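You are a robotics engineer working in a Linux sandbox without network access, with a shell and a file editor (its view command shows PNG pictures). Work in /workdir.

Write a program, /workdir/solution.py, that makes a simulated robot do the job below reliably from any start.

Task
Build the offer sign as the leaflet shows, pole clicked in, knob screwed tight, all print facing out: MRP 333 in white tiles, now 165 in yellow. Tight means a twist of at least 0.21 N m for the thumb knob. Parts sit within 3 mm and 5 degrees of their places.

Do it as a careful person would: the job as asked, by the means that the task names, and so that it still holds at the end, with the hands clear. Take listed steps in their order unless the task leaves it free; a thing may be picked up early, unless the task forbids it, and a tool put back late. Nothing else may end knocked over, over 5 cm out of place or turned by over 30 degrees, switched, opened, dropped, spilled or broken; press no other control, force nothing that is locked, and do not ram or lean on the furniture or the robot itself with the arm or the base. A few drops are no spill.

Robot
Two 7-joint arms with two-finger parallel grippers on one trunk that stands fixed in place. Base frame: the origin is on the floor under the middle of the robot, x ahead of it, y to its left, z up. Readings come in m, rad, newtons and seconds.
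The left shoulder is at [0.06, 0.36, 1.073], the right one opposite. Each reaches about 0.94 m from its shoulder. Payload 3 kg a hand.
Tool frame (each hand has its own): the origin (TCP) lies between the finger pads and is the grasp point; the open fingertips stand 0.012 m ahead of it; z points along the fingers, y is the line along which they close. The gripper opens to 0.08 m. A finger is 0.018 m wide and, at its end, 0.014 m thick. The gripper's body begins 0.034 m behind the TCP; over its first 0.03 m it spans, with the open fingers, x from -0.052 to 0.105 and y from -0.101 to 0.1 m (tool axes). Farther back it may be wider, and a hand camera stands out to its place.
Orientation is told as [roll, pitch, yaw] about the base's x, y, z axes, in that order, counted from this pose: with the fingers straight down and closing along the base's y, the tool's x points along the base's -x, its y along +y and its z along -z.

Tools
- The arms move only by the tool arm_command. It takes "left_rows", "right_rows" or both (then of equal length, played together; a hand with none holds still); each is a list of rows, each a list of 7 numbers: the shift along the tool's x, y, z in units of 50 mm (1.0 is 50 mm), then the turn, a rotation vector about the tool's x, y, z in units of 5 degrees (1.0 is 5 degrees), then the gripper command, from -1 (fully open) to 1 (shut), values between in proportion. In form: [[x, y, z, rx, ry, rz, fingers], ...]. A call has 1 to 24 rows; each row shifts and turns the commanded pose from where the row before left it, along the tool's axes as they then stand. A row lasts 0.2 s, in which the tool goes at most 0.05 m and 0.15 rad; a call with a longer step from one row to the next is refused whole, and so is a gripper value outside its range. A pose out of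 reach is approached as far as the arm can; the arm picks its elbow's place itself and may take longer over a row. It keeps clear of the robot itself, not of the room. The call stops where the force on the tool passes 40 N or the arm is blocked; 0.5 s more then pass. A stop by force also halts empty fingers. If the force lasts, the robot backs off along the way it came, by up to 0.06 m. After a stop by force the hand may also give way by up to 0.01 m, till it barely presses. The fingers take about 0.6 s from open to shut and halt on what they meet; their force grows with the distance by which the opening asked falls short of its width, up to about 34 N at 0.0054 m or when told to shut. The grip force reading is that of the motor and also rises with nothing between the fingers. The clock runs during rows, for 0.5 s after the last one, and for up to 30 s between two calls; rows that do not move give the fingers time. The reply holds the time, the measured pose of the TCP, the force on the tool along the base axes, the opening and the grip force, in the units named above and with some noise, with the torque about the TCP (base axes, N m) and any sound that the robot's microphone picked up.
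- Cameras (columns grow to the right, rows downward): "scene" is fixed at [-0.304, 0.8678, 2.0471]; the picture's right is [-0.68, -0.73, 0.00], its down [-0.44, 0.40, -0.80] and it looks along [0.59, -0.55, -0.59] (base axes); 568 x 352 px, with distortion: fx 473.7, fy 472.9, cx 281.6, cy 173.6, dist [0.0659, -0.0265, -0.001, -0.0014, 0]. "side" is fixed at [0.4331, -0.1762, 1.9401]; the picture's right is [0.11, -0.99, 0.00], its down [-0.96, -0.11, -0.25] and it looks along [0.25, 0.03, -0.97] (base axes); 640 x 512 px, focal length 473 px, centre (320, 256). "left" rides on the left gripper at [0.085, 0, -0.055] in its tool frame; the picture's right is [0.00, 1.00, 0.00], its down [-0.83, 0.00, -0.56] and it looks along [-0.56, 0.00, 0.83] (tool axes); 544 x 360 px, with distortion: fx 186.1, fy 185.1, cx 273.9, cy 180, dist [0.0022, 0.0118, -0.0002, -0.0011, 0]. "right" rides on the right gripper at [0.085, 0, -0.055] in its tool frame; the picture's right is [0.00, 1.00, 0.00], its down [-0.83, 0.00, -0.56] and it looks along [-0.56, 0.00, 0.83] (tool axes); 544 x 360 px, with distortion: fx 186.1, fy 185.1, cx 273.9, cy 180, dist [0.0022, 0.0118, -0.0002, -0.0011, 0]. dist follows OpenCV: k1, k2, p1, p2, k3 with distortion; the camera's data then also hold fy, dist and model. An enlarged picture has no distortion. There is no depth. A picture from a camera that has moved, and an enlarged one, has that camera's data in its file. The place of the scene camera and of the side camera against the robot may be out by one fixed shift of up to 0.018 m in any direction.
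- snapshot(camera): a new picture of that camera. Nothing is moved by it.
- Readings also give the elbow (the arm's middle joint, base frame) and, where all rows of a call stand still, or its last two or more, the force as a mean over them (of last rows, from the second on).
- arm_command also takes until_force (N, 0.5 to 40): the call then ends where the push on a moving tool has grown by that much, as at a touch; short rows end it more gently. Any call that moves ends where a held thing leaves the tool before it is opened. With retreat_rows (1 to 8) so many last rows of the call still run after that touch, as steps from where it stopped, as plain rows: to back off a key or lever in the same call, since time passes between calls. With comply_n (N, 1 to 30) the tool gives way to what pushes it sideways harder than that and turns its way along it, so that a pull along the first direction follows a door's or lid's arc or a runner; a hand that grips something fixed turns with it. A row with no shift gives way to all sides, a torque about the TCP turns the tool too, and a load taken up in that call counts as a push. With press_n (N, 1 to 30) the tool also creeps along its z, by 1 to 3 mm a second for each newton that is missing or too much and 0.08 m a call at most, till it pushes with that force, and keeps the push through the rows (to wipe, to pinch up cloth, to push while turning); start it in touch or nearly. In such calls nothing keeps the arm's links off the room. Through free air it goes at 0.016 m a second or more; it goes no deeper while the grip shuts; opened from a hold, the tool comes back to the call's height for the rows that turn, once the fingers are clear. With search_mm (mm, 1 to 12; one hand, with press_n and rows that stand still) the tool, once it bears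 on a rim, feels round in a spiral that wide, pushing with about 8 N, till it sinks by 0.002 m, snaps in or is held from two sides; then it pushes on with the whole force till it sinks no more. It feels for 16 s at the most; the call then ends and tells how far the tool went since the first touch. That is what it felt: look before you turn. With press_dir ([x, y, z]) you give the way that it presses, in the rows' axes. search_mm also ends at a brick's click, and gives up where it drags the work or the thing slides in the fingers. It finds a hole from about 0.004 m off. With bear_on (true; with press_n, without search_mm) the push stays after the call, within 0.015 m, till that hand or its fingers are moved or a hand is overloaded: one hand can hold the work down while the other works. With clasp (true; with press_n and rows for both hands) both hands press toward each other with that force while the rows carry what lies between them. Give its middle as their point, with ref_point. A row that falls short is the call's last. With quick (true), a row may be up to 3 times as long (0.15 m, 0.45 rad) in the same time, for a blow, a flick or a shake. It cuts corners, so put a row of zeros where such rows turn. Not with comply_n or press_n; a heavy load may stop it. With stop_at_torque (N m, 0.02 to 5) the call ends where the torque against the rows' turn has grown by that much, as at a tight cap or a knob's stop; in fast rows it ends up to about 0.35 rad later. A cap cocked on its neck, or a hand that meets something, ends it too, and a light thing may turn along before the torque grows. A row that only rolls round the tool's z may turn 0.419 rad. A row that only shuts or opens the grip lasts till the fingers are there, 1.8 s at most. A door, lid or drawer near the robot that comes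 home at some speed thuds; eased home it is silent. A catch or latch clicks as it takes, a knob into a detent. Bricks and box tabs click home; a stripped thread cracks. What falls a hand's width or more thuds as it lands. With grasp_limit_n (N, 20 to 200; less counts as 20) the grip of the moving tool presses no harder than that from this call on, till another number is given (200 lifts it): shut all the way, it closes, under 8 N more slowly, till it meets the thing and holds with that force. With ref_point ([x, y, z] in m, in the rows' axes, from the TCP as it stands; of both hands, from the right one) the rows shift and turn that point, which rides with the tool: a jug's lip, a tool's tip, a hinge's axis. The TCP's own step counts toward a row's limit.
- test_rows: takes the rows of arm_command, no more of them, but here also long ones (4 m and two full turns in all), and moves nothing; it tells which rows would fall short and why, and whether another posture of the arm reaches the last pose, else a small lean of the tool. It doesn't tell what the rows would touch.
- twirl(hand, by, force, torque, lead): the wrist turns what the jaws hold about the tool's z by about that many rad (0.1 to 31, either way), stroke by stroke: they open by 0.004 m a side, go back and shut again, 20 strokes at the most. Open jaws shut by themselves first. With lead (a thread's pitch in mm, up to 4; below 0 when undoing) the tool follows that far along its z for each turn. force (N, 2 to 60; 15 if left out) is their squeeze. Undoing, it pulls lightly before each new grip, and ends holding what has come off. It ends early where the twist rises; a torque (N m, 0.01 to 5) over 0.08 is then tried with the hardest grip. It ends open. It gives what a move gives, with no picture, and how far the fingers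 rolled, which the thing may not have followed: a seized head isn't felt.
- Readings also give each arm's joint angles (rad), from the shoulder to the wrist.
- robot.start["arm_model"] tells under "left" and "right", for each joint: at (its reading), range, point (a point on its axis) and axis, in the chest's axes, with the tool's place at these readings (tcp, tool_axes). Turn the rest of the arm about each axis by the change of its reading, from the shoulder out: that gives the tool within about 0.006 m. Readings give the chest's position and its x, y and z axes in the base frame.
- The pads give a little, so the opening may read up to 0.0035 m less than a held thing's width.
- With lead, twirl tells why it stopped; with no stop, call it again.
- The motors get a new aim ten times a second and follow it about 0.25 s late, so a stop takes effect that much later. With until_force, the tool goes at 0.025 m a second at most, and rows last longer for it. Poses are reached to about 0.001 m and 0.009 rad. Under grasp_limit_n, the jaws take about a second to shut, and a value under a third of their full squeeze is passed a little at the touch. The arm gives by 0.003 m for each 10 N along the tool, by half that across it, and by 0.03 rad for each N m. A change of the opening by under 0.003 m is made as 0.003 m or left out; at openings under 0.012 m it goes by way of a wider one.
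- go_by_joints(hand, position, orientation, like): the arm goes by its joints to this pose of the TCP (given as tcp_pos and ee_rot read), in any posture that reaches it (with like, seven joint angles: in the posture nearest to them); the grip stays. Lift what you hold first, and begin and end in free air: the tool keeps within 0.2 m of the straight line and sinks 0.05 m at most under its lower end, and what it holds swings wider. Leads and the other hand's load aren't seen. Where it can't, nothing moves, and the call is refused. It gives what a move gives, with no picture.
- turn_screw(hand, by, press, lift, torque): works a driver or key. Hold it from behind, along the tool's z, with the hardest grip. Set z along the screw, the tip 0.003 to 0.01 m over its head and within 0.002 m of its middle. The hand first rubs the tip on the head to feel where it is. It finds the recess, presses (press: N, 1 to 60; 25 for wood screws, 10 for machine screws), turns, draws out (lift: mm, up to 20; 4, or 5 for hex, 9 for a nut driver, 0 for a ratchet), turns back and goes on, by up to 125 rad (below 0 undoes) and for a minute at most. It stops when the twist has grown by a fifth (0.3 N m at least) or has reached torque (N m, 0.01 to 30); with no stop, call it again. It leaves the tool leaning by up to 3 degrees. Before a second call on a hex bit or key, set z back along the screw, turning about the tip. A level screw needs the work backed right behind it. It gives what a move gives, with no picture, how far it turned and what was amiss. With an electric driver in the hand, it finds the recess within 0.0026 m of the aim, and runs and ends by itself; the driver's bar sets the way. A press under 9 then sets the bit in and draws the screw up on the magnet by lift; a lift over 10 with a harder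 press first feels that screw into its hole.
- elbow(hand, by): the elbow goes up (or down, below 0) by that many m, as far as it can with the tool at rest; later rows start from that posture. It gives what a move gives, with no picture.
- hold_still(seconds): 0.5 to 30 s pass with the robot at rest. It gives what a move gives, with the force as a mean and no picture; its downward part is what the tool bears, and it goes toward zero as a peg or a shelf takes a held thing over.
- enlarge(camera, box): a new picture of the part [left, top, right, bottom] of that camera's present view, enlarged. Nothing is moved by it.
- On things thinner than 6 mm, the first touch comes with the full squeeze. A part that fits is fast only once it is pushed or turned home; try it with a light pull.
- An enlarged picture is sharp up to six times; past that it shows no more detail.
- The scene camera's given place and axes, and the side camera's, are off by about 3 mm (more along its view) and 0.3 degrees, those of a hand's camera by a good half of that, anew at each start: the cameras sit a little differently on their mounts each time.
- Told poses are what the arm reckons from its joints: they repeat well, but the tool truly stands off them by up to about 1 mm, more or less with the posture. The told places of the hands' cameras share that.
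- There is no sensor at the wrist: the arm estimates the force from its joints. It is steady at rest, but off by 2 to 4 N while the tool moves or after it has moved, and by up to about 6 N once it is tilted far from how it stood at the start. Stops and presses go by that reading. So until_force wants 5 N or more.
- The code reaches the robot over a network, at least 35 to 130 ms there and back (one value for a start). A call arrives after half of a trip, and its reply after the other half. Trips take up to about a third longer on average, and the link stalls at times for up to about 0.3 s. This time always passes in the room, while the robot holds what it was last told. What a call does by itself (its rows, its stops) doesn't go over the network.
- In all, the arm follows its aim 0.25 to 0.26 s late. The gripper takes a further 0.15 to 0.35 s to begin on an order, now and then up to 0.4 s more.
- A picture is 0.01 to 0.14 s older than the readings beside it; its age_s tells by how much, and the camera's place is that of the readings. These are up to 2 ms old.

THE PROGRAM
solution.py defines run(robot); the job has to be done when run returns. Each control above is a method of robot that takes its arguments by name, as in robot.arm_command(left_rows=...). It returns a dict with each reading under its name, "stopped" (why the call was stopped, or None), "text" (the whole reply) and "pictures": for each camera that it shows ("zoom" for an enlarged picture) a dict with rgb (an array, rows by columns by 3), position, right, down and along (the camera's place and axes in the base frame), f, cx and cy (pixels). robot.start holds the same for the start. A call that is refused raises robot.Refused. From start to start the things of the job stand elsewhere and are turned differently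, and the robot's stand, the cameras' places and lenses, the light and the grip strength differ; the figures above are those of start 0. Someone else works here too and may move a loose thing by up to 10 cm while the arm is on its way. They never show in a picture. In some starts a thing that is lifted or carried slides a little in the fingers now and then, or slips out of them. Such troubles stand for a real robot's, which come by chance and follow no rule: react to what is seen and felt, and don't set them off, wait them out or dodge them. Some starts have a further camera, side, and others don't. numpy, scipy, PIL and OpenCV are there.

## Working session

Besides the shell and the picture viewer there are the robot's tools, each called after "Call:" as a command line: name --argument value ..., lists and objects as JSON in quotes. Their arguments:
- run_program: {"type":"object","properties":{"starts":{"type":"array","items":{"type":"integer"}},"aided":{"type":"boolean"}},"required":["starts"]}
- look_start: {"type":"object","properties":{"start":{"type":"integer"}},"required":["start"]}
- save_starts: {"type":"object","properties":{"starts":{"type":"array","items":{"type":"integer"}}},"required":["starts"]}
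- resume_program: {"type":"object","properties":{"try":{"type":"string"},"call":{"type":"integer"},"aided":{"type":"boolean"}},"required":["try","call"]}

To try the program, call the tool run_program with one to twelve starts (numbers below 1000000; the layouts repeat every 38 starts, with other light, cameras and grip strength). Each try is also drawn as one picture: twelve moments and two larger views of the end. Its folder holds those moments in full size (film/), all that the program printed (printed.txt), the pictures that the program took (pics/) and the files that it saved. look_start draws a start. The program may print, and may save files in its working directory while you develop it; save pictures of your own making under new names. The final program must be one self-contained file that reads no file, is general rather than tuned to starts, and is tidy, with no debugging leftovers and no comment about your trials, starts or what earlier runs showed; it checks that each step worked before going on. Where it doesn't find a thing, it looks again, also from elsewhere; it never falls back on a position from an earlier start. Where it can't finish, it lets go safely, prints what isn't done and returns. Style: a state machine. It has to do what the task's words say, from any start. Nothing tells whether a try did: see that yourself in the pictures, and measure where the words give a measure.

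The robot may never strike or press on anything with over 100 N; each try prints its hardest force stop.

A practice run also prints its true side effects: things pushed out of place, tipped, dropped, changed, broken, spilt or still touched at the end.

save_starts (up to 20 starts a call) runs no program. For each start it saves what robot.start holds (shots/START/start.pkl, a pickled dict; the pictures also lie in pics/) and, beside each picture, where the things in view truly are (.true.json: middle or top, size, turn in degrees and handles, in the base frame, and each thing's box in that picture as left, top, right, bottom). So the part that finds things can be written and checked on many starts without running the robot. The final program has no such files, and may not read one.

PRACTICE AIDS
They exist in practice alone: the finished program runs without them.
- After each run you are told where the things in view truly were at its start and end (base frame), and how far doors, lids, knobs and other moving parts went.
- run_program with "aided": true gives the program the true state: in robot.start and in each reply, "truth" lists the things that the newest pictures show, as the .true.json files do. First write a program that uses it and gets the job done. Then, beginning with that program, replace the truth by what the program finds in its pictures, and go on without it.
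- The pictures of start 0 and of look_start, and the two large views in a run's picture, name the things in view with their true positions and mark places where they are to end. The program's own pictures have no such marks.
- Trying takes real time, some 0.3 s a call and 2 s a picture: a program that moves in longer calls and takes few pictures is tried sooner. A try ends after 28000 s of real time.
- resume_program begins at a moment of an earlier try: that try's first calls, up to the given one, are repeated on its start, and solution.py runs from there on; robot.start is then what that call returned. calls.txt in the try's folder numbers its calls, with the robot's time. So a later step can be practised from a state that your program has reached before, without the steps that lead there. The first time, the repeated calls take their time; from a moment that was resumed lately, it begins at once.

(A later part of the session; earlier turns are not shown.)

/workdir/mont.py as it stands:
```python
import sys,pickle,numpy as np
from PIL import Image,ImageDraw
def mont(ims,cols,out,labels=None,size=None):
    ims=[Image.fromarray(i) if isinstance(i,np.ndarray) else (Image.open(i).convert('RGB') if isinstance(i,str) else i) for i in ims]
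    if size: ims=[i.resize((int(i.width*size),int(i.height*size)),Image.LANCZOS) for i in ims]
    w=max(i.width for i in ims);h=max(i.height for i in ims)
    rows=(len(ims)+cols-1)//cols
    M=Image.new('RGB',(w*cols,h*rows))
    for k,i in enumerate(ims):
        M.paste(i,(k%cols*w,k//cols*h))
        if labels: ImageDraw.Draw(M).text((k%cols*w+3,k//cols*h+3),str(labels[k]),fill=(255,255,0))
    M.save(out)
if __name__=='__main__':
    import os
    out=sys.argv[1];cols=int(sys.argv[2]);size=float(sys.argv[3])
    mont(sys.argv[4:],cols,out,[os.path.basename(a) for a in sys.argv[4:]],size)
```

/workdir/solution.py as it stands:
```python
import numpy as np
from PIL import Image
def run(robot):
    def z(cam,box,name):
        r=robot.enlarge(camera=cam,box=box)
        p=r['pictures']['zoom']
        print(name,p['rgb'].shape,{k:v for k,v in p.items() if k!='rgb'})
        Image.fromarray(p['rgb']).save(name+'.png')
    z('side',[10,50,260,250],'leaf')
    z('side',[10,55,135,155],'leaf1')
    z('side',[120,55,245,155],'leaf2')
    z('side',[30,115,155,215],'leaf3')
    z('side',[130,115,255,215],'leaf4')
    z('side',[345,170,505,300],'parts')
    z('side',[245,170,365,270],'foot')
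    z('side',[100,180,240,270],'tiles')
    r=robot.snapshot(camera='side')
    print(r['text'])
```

View /workdir/v/a.png

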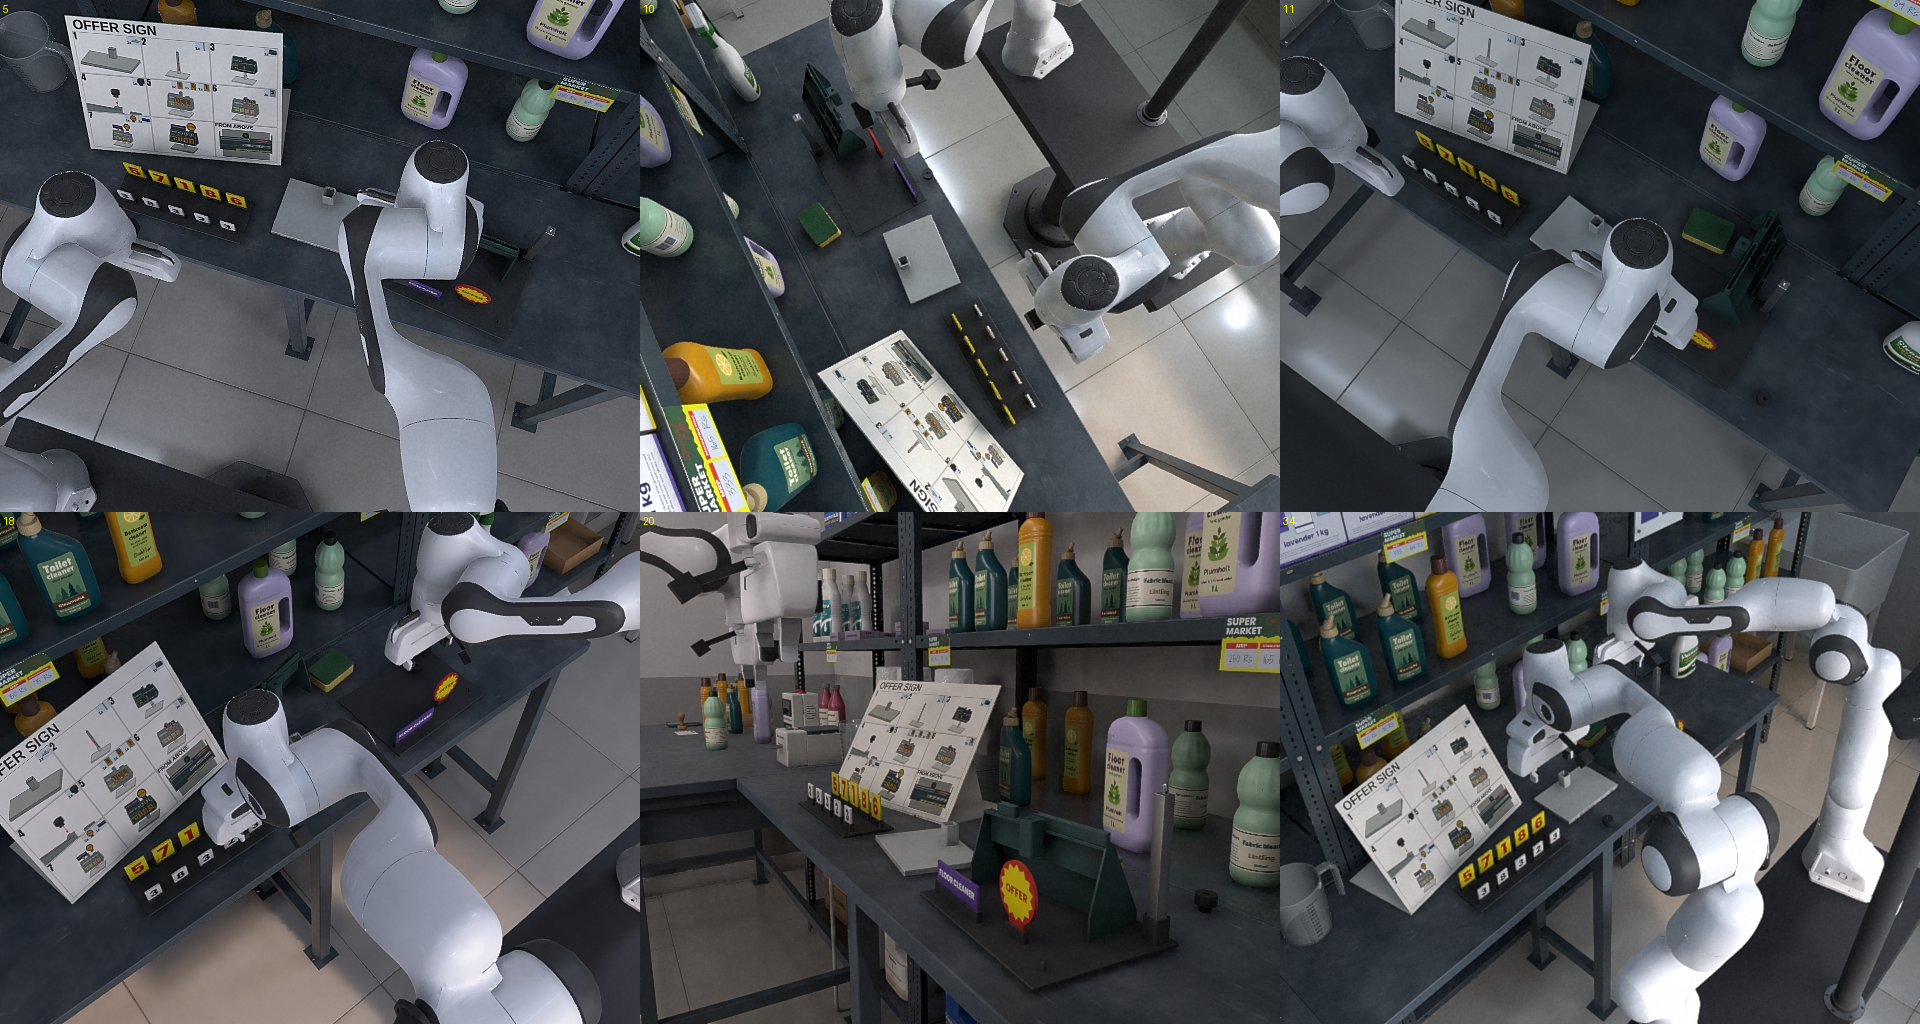

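View /workdir/v/b.png

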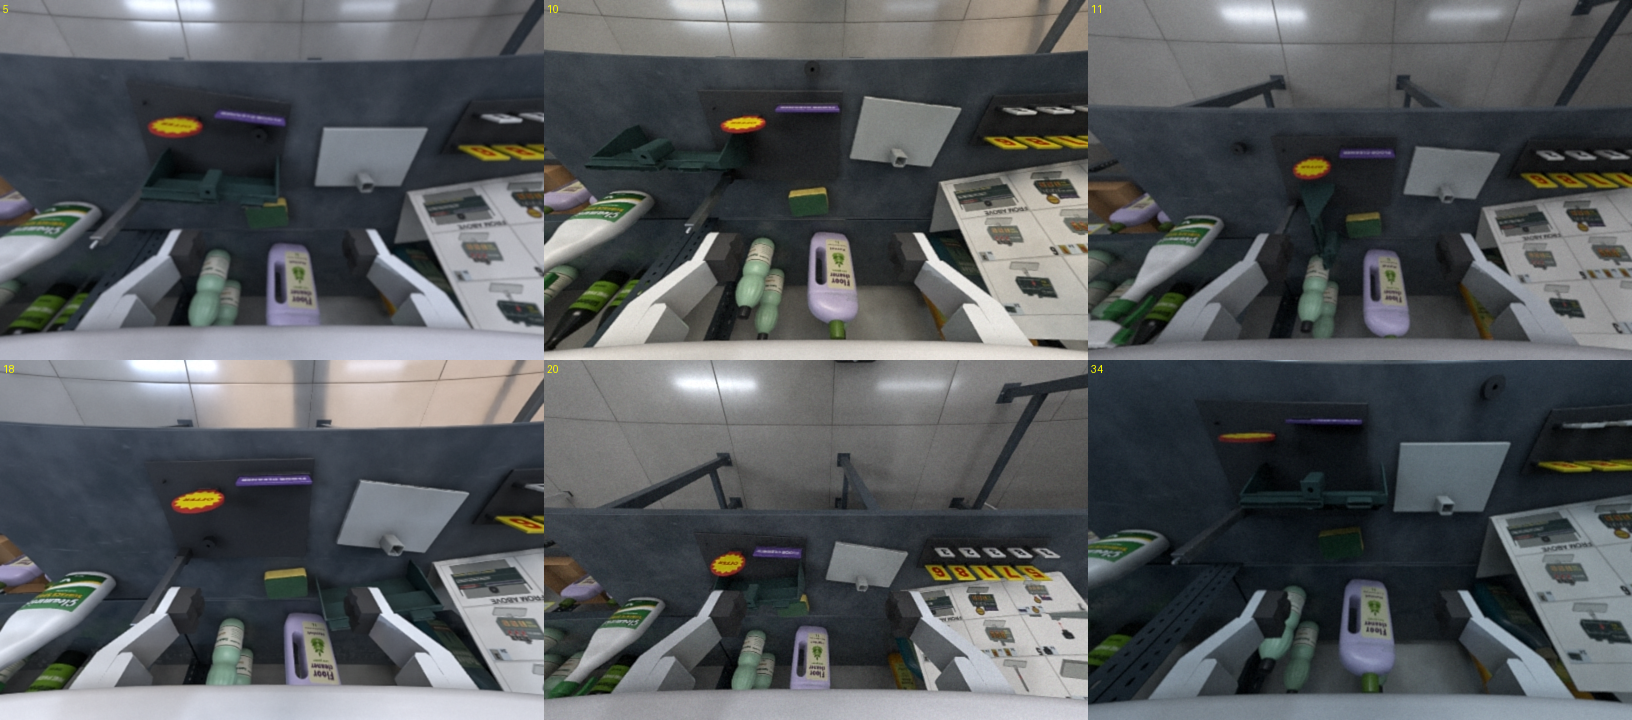

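```bash
cd /workdir; mkdir -p dev; cat > dev/lib0.py <<'E'
import numpy as np, time, pickle
from scipy.spatial.transform import Rotation as Rot
from PIL import Image
R0=np.diag([-1.,1,-1])
def rx(a): return Rot.from_rotvec([a,0,0]).as_matrix()
def ry(a): return Rot.from_rotvec([0,a,0]).as_matrix()
def rz(a): return Rot.from_rotvec([0,0,a]).as_matrix()
D=np.pi/180
def rpy2R(r): return Rot.from_euler('xyz',r).as_matrix()@R0
def R2rpy(R): return Rot.from_matrix(R@R0).as_euler('xyz')
class Bot:
    def __init__(s,robot):
        s.r=robot; s.last=dict(robot.start); s.grip={'left':-1.,'right':-1.}; s.n=0
    def upd(s,r):
        s.last.update({k:v for k,v in r.items()}); return r
    def pose(s,h): return np.array(s.last[h+'_tcp_pos']),rpy2R(s.last[h+'_ee_rot'])
    def rows(s,h,p,R,step=0.03,rstep=0.12,g=None,start=None):
        p0,Ra=start or s.pose(h)
        R=Ra if R is None else R
        rv=Rot.from_matrix(Ra.T@R).as_rotvec(); d=np.asarray(p)-p0
        n=max(1,int(np.ceil(max(np.linalg.norm(d)/step,np.linalg.norm(rv)/rstep))))
        out=[]
        for i in range(n):
            Ri=Ra@Rot.from_rotvec(rv*i/n).as_matrix()
            out.append([*map(float,Ri.T@d/n/0.05),*map(float,rv/n/(5*D)),s.grip[h] if g is None else g])
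        return out
    def move(s,h,p,R=None,step=0.03,rstep=0.12,**kw):
        rows=s.rows(h,p,R,step,rstep)
        for i in range(0,len(rows),24):
            r=s.upd(s.r.arm_command(**{h+'_rows':rows[i:i+24]},**kw))
            if r['stopped']: print('STOP',r['stopped']); break
        q,Q=s.pose(h)
        e=q-np.asarray(p)
        print(h,'move',np.round(p,4),'err',np.round(e*1000,1),'rot',None if R is None else np.round(Rot.from_matrix(Q@R.T).as_rotvec()/D,2),'F',s.last[h+'_wrist_force'],'t',s.last['time'])
        return r
    def fingers(s,h,gap,n=1,**kw):
        s.grip[h]=float(np.clip(1-2*gap/0.08,-1,1))
        r=s.upd(s.r.arm_command(**{h+'_rows':[[0,0,0,0,0,0,s.grip[h]]]*n},**kw))
        print(h,'fingers',gap,r[h+'_finger_gap'],r[h+'_grip_force'],'t',r['time'])
        return r
    def gj(s,h,p,R,like=None):
        kw={} if like is None else {'like':list(map(float,like))}
        return s.upd(s.r.go_by_joints(hand=h,position=list(map(float,p)),orientation=list(map(float,R2rpy(R))),**kw))
    def cam(s,h):
        p,R=s.pose(h)
        return p+R@[0.085,0,-0.055],R@np.array([[0,1,0],[-0.8265,0,-0.563],[-0.563,0,0.8265]]).T
    def zoom(s,h,pt,k):
        if h in('left','right'):
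            c,A=s.cam(h); f=186.1;cx=273.9;cy=180;W,H=544,360
        else:
            P=s.r.start['pictures'][h]; c=P['position'];A=np.array([P['right'],P['down'],P['along']]).T;f=P['f'];cx=P['cx'];cy=P['cy'];H,W=P['rgb'].shape[:2]
        v=A.T@(np.asarray(pt)-c); u=cx+f*v[0]/v[2]; w=cy+f*v[1]/v[2]
        bw,bh=W/k,H/k
        l=np.clip(u-bw/2,0,W-bw);t=np.clip(w-bh/2,0,H-bh)
        r=s.r.enlarge(camera=h,box=[int(l),int(t),int(l+bw),int(t+bh)])
        return r['pictures']['zoom']
E
cat > dev/e1.py <<'E'
def run(robot):
    b=Bot(robot)
    t0=time.time()
    r=b.move('right',[0.60,-0.33,1.10],R0)
    print(r['text']); print(r.keys(), list(r['pictures']), time.time()-t0)
    fr=np.array([0.814,-0.353,0.944])
    # front views, hand leaning
    b.move('right',[0.70,-0.353,1.05],ry(-25*D)@R0)
    r=robot.snapshot(camera='right'); print(r.keys())
    for dy in(-0.06,0.06): b.zoom('right',fr+[0,dy,0],4)
    b.zoom('right',fr,2.2)
    b.move('right',[0.80,-0.353,1.10],ry(-5*D)@R0)
    robot.snapshot(camera='right')
    for dy in(-0.06,0.06): b.zoom('right',fr+[0,dy,0],4)
    b.zoom('right',fr,2.2)
    b.move('right',[0.78,-0.30,1.12],rz(-80*D)@ry(-10*D)@R0)
    robot.snapshot(camera='right')
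    b.zoom('right',fr,2.5)
    b.zoom('right',fr+[0,0.06,0],4)
    b.zoom('right',[0.85,-0.493,1.0],3)
    print(robot.test_rows(right_rows=[[0,0,-4,0,0,0,-1]])['text'])
    print(b.last['text'])
E
cat dev/lib0.py dev/e1.py > solution.py
```

```text
(no output)
```

Call:
run_program --starts '[0]' --aided true

```text
start 0: the program ran to its end; ended at 8 s after 17 calls; force stops 0; side effects: none; picture: runs/005_start0/film.png
truly, at the start (base frame, m): sign foot middle [0.785, -0.107, 0.9], turned -101.0 degrees; sign frame middle [0.814, -0.353, 0.944], turned -90.0 degrees; name plate middle [0.695, -0.305, 0.906], turned -90.0 degrees; offer disc middle [0.715, -0.415, 0.929], turned -90.0 degrees; white number three tile middle [0.702, 0.299, 0.905], turned -90.0 degrees; white number three tile middle [0.702, 0.185, 0.905], turned -90.0 degrees; white number three tile middle [0.702, 0.071, 0.905], turned -90.0 degrees; yellow number one tile middle [0.758, 0.185, 0.914], turned -90.0 degrees; yellow number six tile middle [0.758, 0.071, 0.914], turned -90.0 degrees; yellow number five tile middle [0.758, 0.299, 0.914], turned -90.0 degrees; sign pole middle [0.85, -0.493, 0.974], turned -90.0 degrees; thumb knob middle [0.657, -0.395, 0.888], turned -45.0 degrees; white number eight tile middle [0.702, 0.242, 0.905], turned -90.0 degrees; white number two tile middle [0.702, 0.128, 0.905], turned -90.0 degrees; yellow number seven tile middle [0.758, 0.242, 0.914], turned -90.0 degrees; yellow number eight tile middle [0.758, 0.128, 0.914], turned -90.0 degrees
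truly, at the end (base frame, m): sign foot middle [0.785, -0.107, 0.9], turned -101.0 degrees; sign frame middle [0.814, -0.353, 0.944], turned -90.0 degrees; name plate middle [0.695, -0.305, 0.906], turned -90.0 degrees; offer disc middle [0.715, -0.415, 0.929], turned -90.0 degrees; white number three tile middle [0.702, 0.299, 0.905], turned -90.0 degrees; white number three tile middle [0.702, 0.185, 0.905], turned -90.0 degrees; white number three tile middle [0.702, 0.071, 0.905], turned -90.0 degrees; yellow number one tile middle [0.758, 0.185, 0.914], turned -90.0 degrees; yellow number six tile middle [0.758, 0.071, 0.914], turned -90.0 degrees; yellow number five tile middle [0.758, 0.299, 0.914], turned -90.0 degrees; sign pole middle [0.85, -0.493, 0.974], turned -90.0 degrees; thumb knob middle [0.657, -0.395, 0.888], turned -45.0 degrees; sign parts holder middle [0.77, -0.375, 0.895], turned -90.0 degrees; white number eight tile middle [0.702, 0.242, 0.905], turned -90.0 degrees; sponge middle [0.935, -0.31, 0.892]; white number two tile middle [0.702, 0.128, 0.905], turned -90.0 degrees
 -0.7, -0.1]
left_torque: [0.03, 0.04, -0.04]
left_finger_gap: 0.08
left_grip_force: 0.1
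left_joint angles: [0.138, -0.031, 0.108, 1.881, 0.003, 1.29, 0.244]
left_elbow: [0.13, 0.3411, 1.3908]
right_tcp_pos: [0.6005, -0.3301, 1.1004]
right_ee_rot: [0.0, 0.002, 0.0]
right_wrist_force: [-0.7, 0.8, 0.1]
right_torque: [-0.12, 0.02, 0.1]
right_finger_gap: 0.08
right_grip_force: 0.1
right_joint angles: [0.007, -0.038, 0.049, 2.039, 0.002, 1.143, 0.052]
right_elbow: [0.13, -0.3559, 1.3918]
right joints allow a turn about the tool's z of: [1.92, -3.665]
chest position: [-0.0004, 0.0001, 1.073]
chest axes: [[1.0, 0.0, 0.0003], [0.0, 1.0, -0.0001], [-0.0003, 0.0001, 1.0]]
dict_keys(['stopped', 'text', 'time', 'left_tcp_pos', 'left_ee_rot', 'left_wrist_force', 'left_torque', 'left_finger_gap', 'left_grip_force', 'left_joint angles', 'left_elbow', 'right_tcp_pos', 'right_ee_rot', 'right_wrist_force', 'right_torque', 'right_finger_gap', 'right_grip_force', 'right_joint angles', 'right_elbow', "right joints allow a turn about the tool's z of", 'chest position', 'chest axes', 'truth', 'pictures']) [] 0.916090726852417
right move [ 0.7   -0.353  1.05 ] err [ 0.  -0.1  0.3] rot [-0.26  0.02 -0.12] F [-0.6, 0.3, 1.0] t 2.8
dict_keys(['stopped', 'text', 'taken', 'truth', 'pictures'])
right move [ 0.8   -0.353  1.1  ] err [-0.2  0.1  0.4] rot [ 0.29 -0.1  -0.09] F [-1.5, 0.8, -0.5] t 4.5
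right move [ 0.78 -0.3   1.12] err [-0.6  0.1 -1.4] rot [ 0.04 -0.05  0.14] F [0.2, 0.2, 1.2] t 8.0
right hand would fall short: row 1 (row 1: the arm is stretched; short by 0.1 m and 0.0 rad; no clear posture reaches the last pose from here; it does with the tool turned by [0.087, -0.506, 0.087] rad about the base axes)
time: 8.0
left_tcp_pos: [0.5957, 0.225, 1.1577]
left_ee_rot: [0.0, 0.0, 0.0]
left_wrist_force: [-0.7, 0.3, -0.9]
left_torque: [-0.05, 0.09, 0.04]
left_finger_gap: 0.08
left_grip_force: 0.1
left_joint angles: [0.138, -0.031, 0.108, 1.881, 0.003, 1.292, 0.244]
left_elbow: [0.13, 0.3411, 1.3908]
right_tcp_pos: [0.7794, -0.2999, 1.1186]
right_ee_rot: [0.001, -0.174, -1.394]
right_wrist_force: [0.2, 0.2, 1.2]
right_torque: [0.01, 0.03, 0.0]
right_finger_gap: 0.08
right_grip_force: 0.0
right_joint angles: [0.267, 0.574, -0.206, 1.148, -0.063, 1.412, 1.497]
right_elbow: [0.2959, -0.313, 1.2941]
right joints allow a turn about the tool's z of: [0.698, -5.411]
chest position: [-0.0002, 0.0001, 1.073]
chest axes: [[1.0, 0.0001, 0.0001], [-0.0001, 1.0, -0.0001], [-0.0001, 0.0001, 1.0]]
```

```bash
cd /workdir; R=runs/005_start0; head -c 900 $R/printed.txt; ls $R/pics; cat $R/calls.txt; python3 mont.py v/a.png 3 1 $R/pics/0{0[1-9],1*}_*.png
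```

```text
right move [ 0.6  -0.33  1.1 ] err [ 0.5 -0.1  0.4] rot [0.   0.11 0.  ] F [-0.7, 0.8, 0.1] t 1.4
time: 1.4
left_tcp_pos: [0.5955, 0.2248, 1.158]
left_ee_rot: [0.0, -0.001, 0.0]
left_wrist_force: [0.0, -0.7, -0.1]
left_torque: [0.03, 0.04, -0.04]
left_finger_gap: 0.08
left_grip_force: 0.1
left_joint angles: [0.138, -0.031, 0.108, 1.881, 0.003, 1.29, 0.244]
left_elbow: [0.13, 0.3411, 1.3908]
right_tcp_pos: [0.6005, -0.3301, 1.1004]
right_ee_rot: [0.0, 0.002, 0.0]
right_wrist_force: [-0.7, 0.8, 0.1]
right_torque: [-0.12, 0.02, 0.1]
right_finger_gap: 0.08
right_grip_force: 0.1
right_joint angles: [0.007, -0.038, 0.049, 2.039, 0.002, 1.143, 0.052]
right_elbow: [0.13, -0.3559, 1.3918]
right joints allow a turn about the tool's z of: [1.92, -3.665]
chest position: [-0.0004, 0.0001, 1.073]
chest axes: [[1.0, 0.0, 0.0003], [0.0, 1.0, -0.0001], [-0.0003, 0.0001, 1.0]]
dict_keys(['stopped', 'text'000_left.json
000_left.png
000_right.json
000_right.png
000_scene.json
000_scene.png
000_side.json
000_side.png
003_right.json
003_right.png
004_zoom.json
004_zoom.png
005_zoom.json
005_zoom.png
006_zoom.json
006_zoom.png
008_right.json
008_right.png
009_zoom.json
009_zoom.png
010_zoom.json
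010_zoom.png
011_zoom.json
011_zoom.png
014_right.json
014_right.png
015_zoom.json
015_zoom.png
016_zoom.json
016_zoom.png
017_zoom.json
017_zoom.png
1 1.4 s arm_command
2 2.8 s arm_command
3 2.9 s snapshot
4 3.0 s enlarge
5 3.0 s enlarge
6 3.1 s enlarge
7 4.5 s arm_command
8 4.6 s snapshot
9 4.7 s enlarge
10 4.8 s enlarge
11 4.9 s enlarge
12 8.0 s arm_command
13 8.1 s snapshot
14 8.1 s enlarge
15 8.2 s enlarge
16 8.3 s enlarge
17 8.4 s test_rows
```

View /workdir/v/a.png

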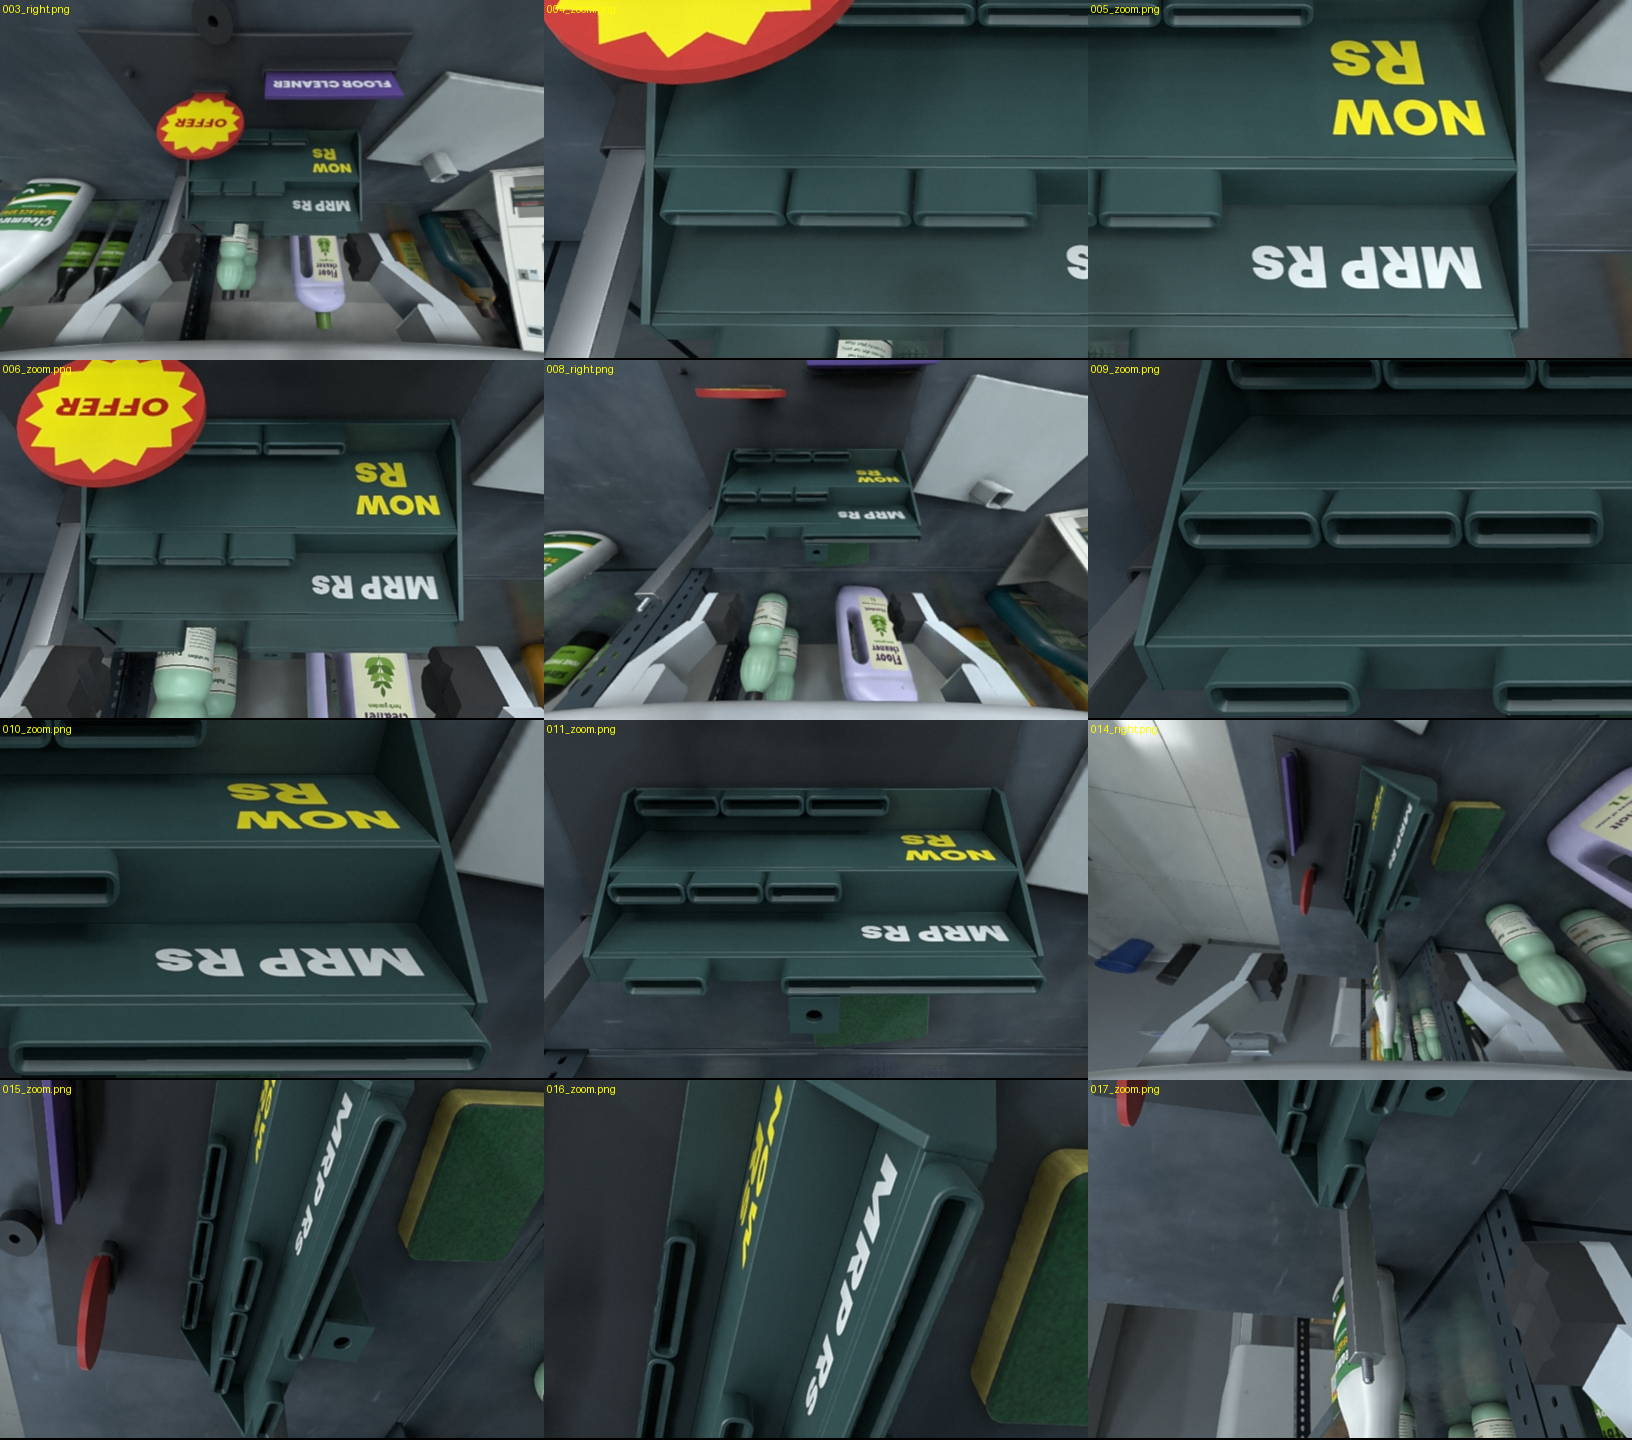

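```bash
cd /workdir; cat > dev/e2.py <<'E'
def run(robot):
    b=Bot(robot)
    fr=np.array([0.649,-0.232,0.944]); pole=np.array([0.696,-0.407,1.055]); foot=np.array([0.68,0,0.92]); knob=np.array([0.503,0.03,0.888])
    b.move('left',[0.50,0.35,1.15],R0)
    b.move('right',[0.54,-0.232,1.10],ry(-50*D)@R0)
    b.move('right',[0.56,-0.232,1.02],ry(-50*D)@R0)
    b.zoom('right',fr,1.8); b.zoom('right',fr+[-0.03,0,0.04],4); b.zoom('right',pole,6)
    b.move('right',[0.60,-0.232,1.10],ry(-10*D)@R0)
    b.zoom('right',fr,2); b.zoom('right',fr+[-0.03,0,0.04],4)
    b.move('right',[0.68,-0.232,1.10],R0)
    b.zoom('right',fr+[0,0,.04],1.6); b.zoom('right',fr+[-0.03,0,0.05],4)
    b.move('right',[0.70,-0.41,1.12],R0)
    b.zoom('right',pole,6); b.zoom('right',pole-[0,0,0.15],5)
    b.move('right',[0.60,-0.33,1.14],R0)
    b.move('right',[0.58,-0.33,1.06],rz(50*D)@ry(-35*D)@R0)
    b.zoom('right',fr,2); b.zoom('right',fr+[-0.03,0,0.04],4);
    b.move('right',[0.55,-0.3,1.16],R0)
    # left: foot, knob, frame side, tiles
    b.move('left',[0.66,0.03,1.06],R0)
    b.zoom('left',foot+[-0.04,0,-0.04],1.8); b.zoom('left',foot,6)
    b.move('left',[0.64,0.03,0.97],rz(-10*D)@ry(-20*D)@R0)
    b.zoom('left',foot,5)
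    b.move('left',[0.64,0.0,1.04],rz(-90*D)@ry(-35*D)@R0)
    b.zoom('left',fr,3); b.zoom('left',foot,3)
    b.move('left',[0.56,0.05,1.04],R0)
    b.move('left',[0.55,0.03,0.96],R0)
    b.zoom('left',knob,4)
    b.move('left',[0.50,0.03,0.94],ry(-35*D)@R0)
    b.zoom('left',knob,4)
    b.move('left',[0.54,0.285,1.02],ry(-15*D)@R0)
    b.zoom('left',[0.58,0.285,0.9],1.4)
    b.zoom('left',[0.57,0.285,0.9],3)
    b.move('left',[0.60,0.25,1.02],rz(-90*D)@R0)
    b.zoom('left',[0.58,0.25,0.9],2)
    robot.snapshot(camera='left')
E
cat dev/lib0.py dev/e2.py > solution.py
```

```text
(no output)
```

Call:
run_program --starts '[34]'

```text
start 34: the program ran to its end; ended at 39 s after 39 calls; force stops 0; side effects: none; picture: runs/006_start34/film.png
truly, at the start (base frame, m): sign foot middle [0.64, 0.0, 0.9], turned -90.0 degrees; sign frame middle [0.649, -0.232, 0.944], turned 90.0 degrees; name plate middle [0.542, -0.218, 0.906], turned -90.0 degrees; offer disc middle [0.562, -0.328, 0.929], turned -90.0 degrees; white number three tile middle [0.552, 0.399, 0.905], turned -90.0 degrees; white number three tile middle [0.552, 0.285, 0.905], turned -90.0 degrees; white number three tile middle [0.552, 0.171, 0.905], turned -90.0 degrees; yellow number one tile middle [0.608, 0.285, 0.914], turned -90.0 degrees; yellow number six tile middle [0.608, 0.171, 0.914], turned -90.0 degrees; yellow number five tile middle [0.608, 0.399, 0.914], turned -90.0 degrees; sign pole middle [0.696, -0.407, 0.974], turned -90.0 degrees; thumb knob middle [0.503, 0.03, 0.888], turned 65.0 degrees; white number two tile middle [0.552, 0.228, 0.905], turned -90.0 degrees; yellow number eight tile middle [0.608, 0.228, 0.914], turned -90.0 degrees; white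 number eight tile middle [0.552, 0.342, 0.905], turned -90.0 degrees; yellow number seven tile middle [0.608, 0.342, 0.914], turned -90.0 degrees
truly, at the end (base frame, m): sign foot middle [0.64, 0.0, 0.9], turned -90.0 degrees; sign frame middle [0.649, -0.232, 0.944], turned 90.0 degrees; name plate middle [0.542, -0.218, 0.906], turned -90.0 degrees; offer disc middle [0.562, -0.328, 0.929], turned -90.0 degrees; white number three tile middle [0.552, 0.399, 0.905], turned -90.0 degrees; white number three tile middle [0.552, 0.285, 0.905], turned -90.0 degrees; white number three tile middle [0.552, 0.171, 0.905], turned -90.0 degrees; yellow number one tile middle [0.608, 0.285, 0.914], turned -90.0 degrees; yellow number six tile middle [0.608, 0.171, 0.914], turned -90.0 degrees; yellow number five tile middle [0.608, 0.399, 0.914], turned -90.0 degrees; sign pole middle [0.696, -0.407, 0.974], turned -90.0 degrees; thumb knob middle [0.503, 0.03, 0.888], turned 65.0 degrees; yellow number eight tile middle [0.608, 0.228, 0.914], turned -90.0 degrees; white number two tile middle [0.552, 0.228, 0.905], turned -90.0 degrees; yellow number seven tile middle [0.608, 0.342, 0.914], turned -90.0 degrees; number tile holder middle [0.58, 0.285, 0.887], turned -90.0 degrees
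truly, parts that move: spray bottle trigger turns from 0 (shut) to 20 (open) degrees: -0 at the start, -0 to -0 on the way, -0 at the end
left move [0.5  0.35 1.15] err [0.  0.8 0. ] rot [-0.11  0.    0.  ] F [-1.0, 0.5, 0.4] t 1.6
right move [ 0.54  -0.232  1.1  ] err [-0.2  0.6  0.2] rot [ 0.   -0.19  0.17] F [-1.7, 2.4, 5.7] t 3.9
right move [ 0.56  -0.232  1.02 ] err [ 0.4 -0.6 -0.3] rot [ 0.07 -0.08  0.09] F [-2.0, 1.0, 5.7] t 5.1
right move [ 0.6   -0.232  1.1  ] err [-0.3  0.3  0.2] rot [-0.11  0.37 -0.13] F [-1.2, 0.6, 0.8] t 7.6
right move [ 0.68  -0.232  1.1  ] err [ 0.1 -0.8  0. ] rot [ 0.17 -0.11 -0.11] F [-0.7, 0.7, 0.1] t 9.0
right move [ 0.7  -0.41  1.12] err [0.2 0.9 0.3] rot [-0.11 -0.11 -0.  ] F [-0.7, 2.0, 1.5] t 11.0
right move [ 0.6  -0.33  1.14] err [-0.5 -0.3 -0.5] rot [-0.29 -0.17 -0.12] F [-1.0, 0.2, 2.0] t 12.8
right move [ 0.58 -0.33  1.06] err [0.5 0.6 1.1] rot [ 0.14  0.07 -0.11] F [0.7, 2.0, 3.6] t 15.2
right move [ 0.55 -0.3   1.16] err [-0.5 -1.1  0.1] rot [-0.    0.29  0.17] F [-0.2, 1.2, 0.2] t 17.8
left move [0.66 0.03 1.06] err [ 0.2 -0.3  0.7] rot [0.11 0.   0.  ] F [-0.3, 1.4, 0.2] t 21.0
left move [0.64 0.03 0.97] err [ 0.6 -0.1 -0.2] rot [-0.14 -0.2   0.28] F [-0.7, 0.7, -0.1] t 22.6
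left move [0.64 0.   1.04] err [-1.   0.1  0.1] rot [ 0.22 -0.14 -0.43] F [-1.2, 1.2, -0.7] t 25.7
left move [0.56 0.05 1.04] err [-0.2  0.1  0.5] rot [-0.    0.29  0.52] F [-0.5, 0.4, -0.3] t 29.3
left move [0.55 0.03 0.96] err [-0.2 -0.5 -0.3] rot [ 0.    0.   -0.23] F [-1.6, 0.1, -0.8] t 30.5
left move [0.5  0.03 0.94] err [0.3 0.3 0.4] rot [-0.42 -0.12  0.1 ] F [0.3, 0.1, -0.2] t 32.4
left move [0.54  0.285 1.02 ] err [0.6 0.  1.3] rot [ 0.11  0.5  -0.49] F [0.2, 1.5, -0.8] t 34.9
left move [0.6  0.25 1.02] err [ 0.7 -0.3 -0.5] rot [ 0.4  -0.23  0.22] F [-1.1, 1.8, -0.1] t 38.5
```

```bash
cd /workdir; R=runs/006_start34; F=($(ls $R/pics/*.png | grep -v /000_)); python3 mont.py v/a.png 3 1 ${F[@]:0:11}; python3 mont.py v/b.png 3 1 ${F[@]:11}
```

```text
(no output)
```

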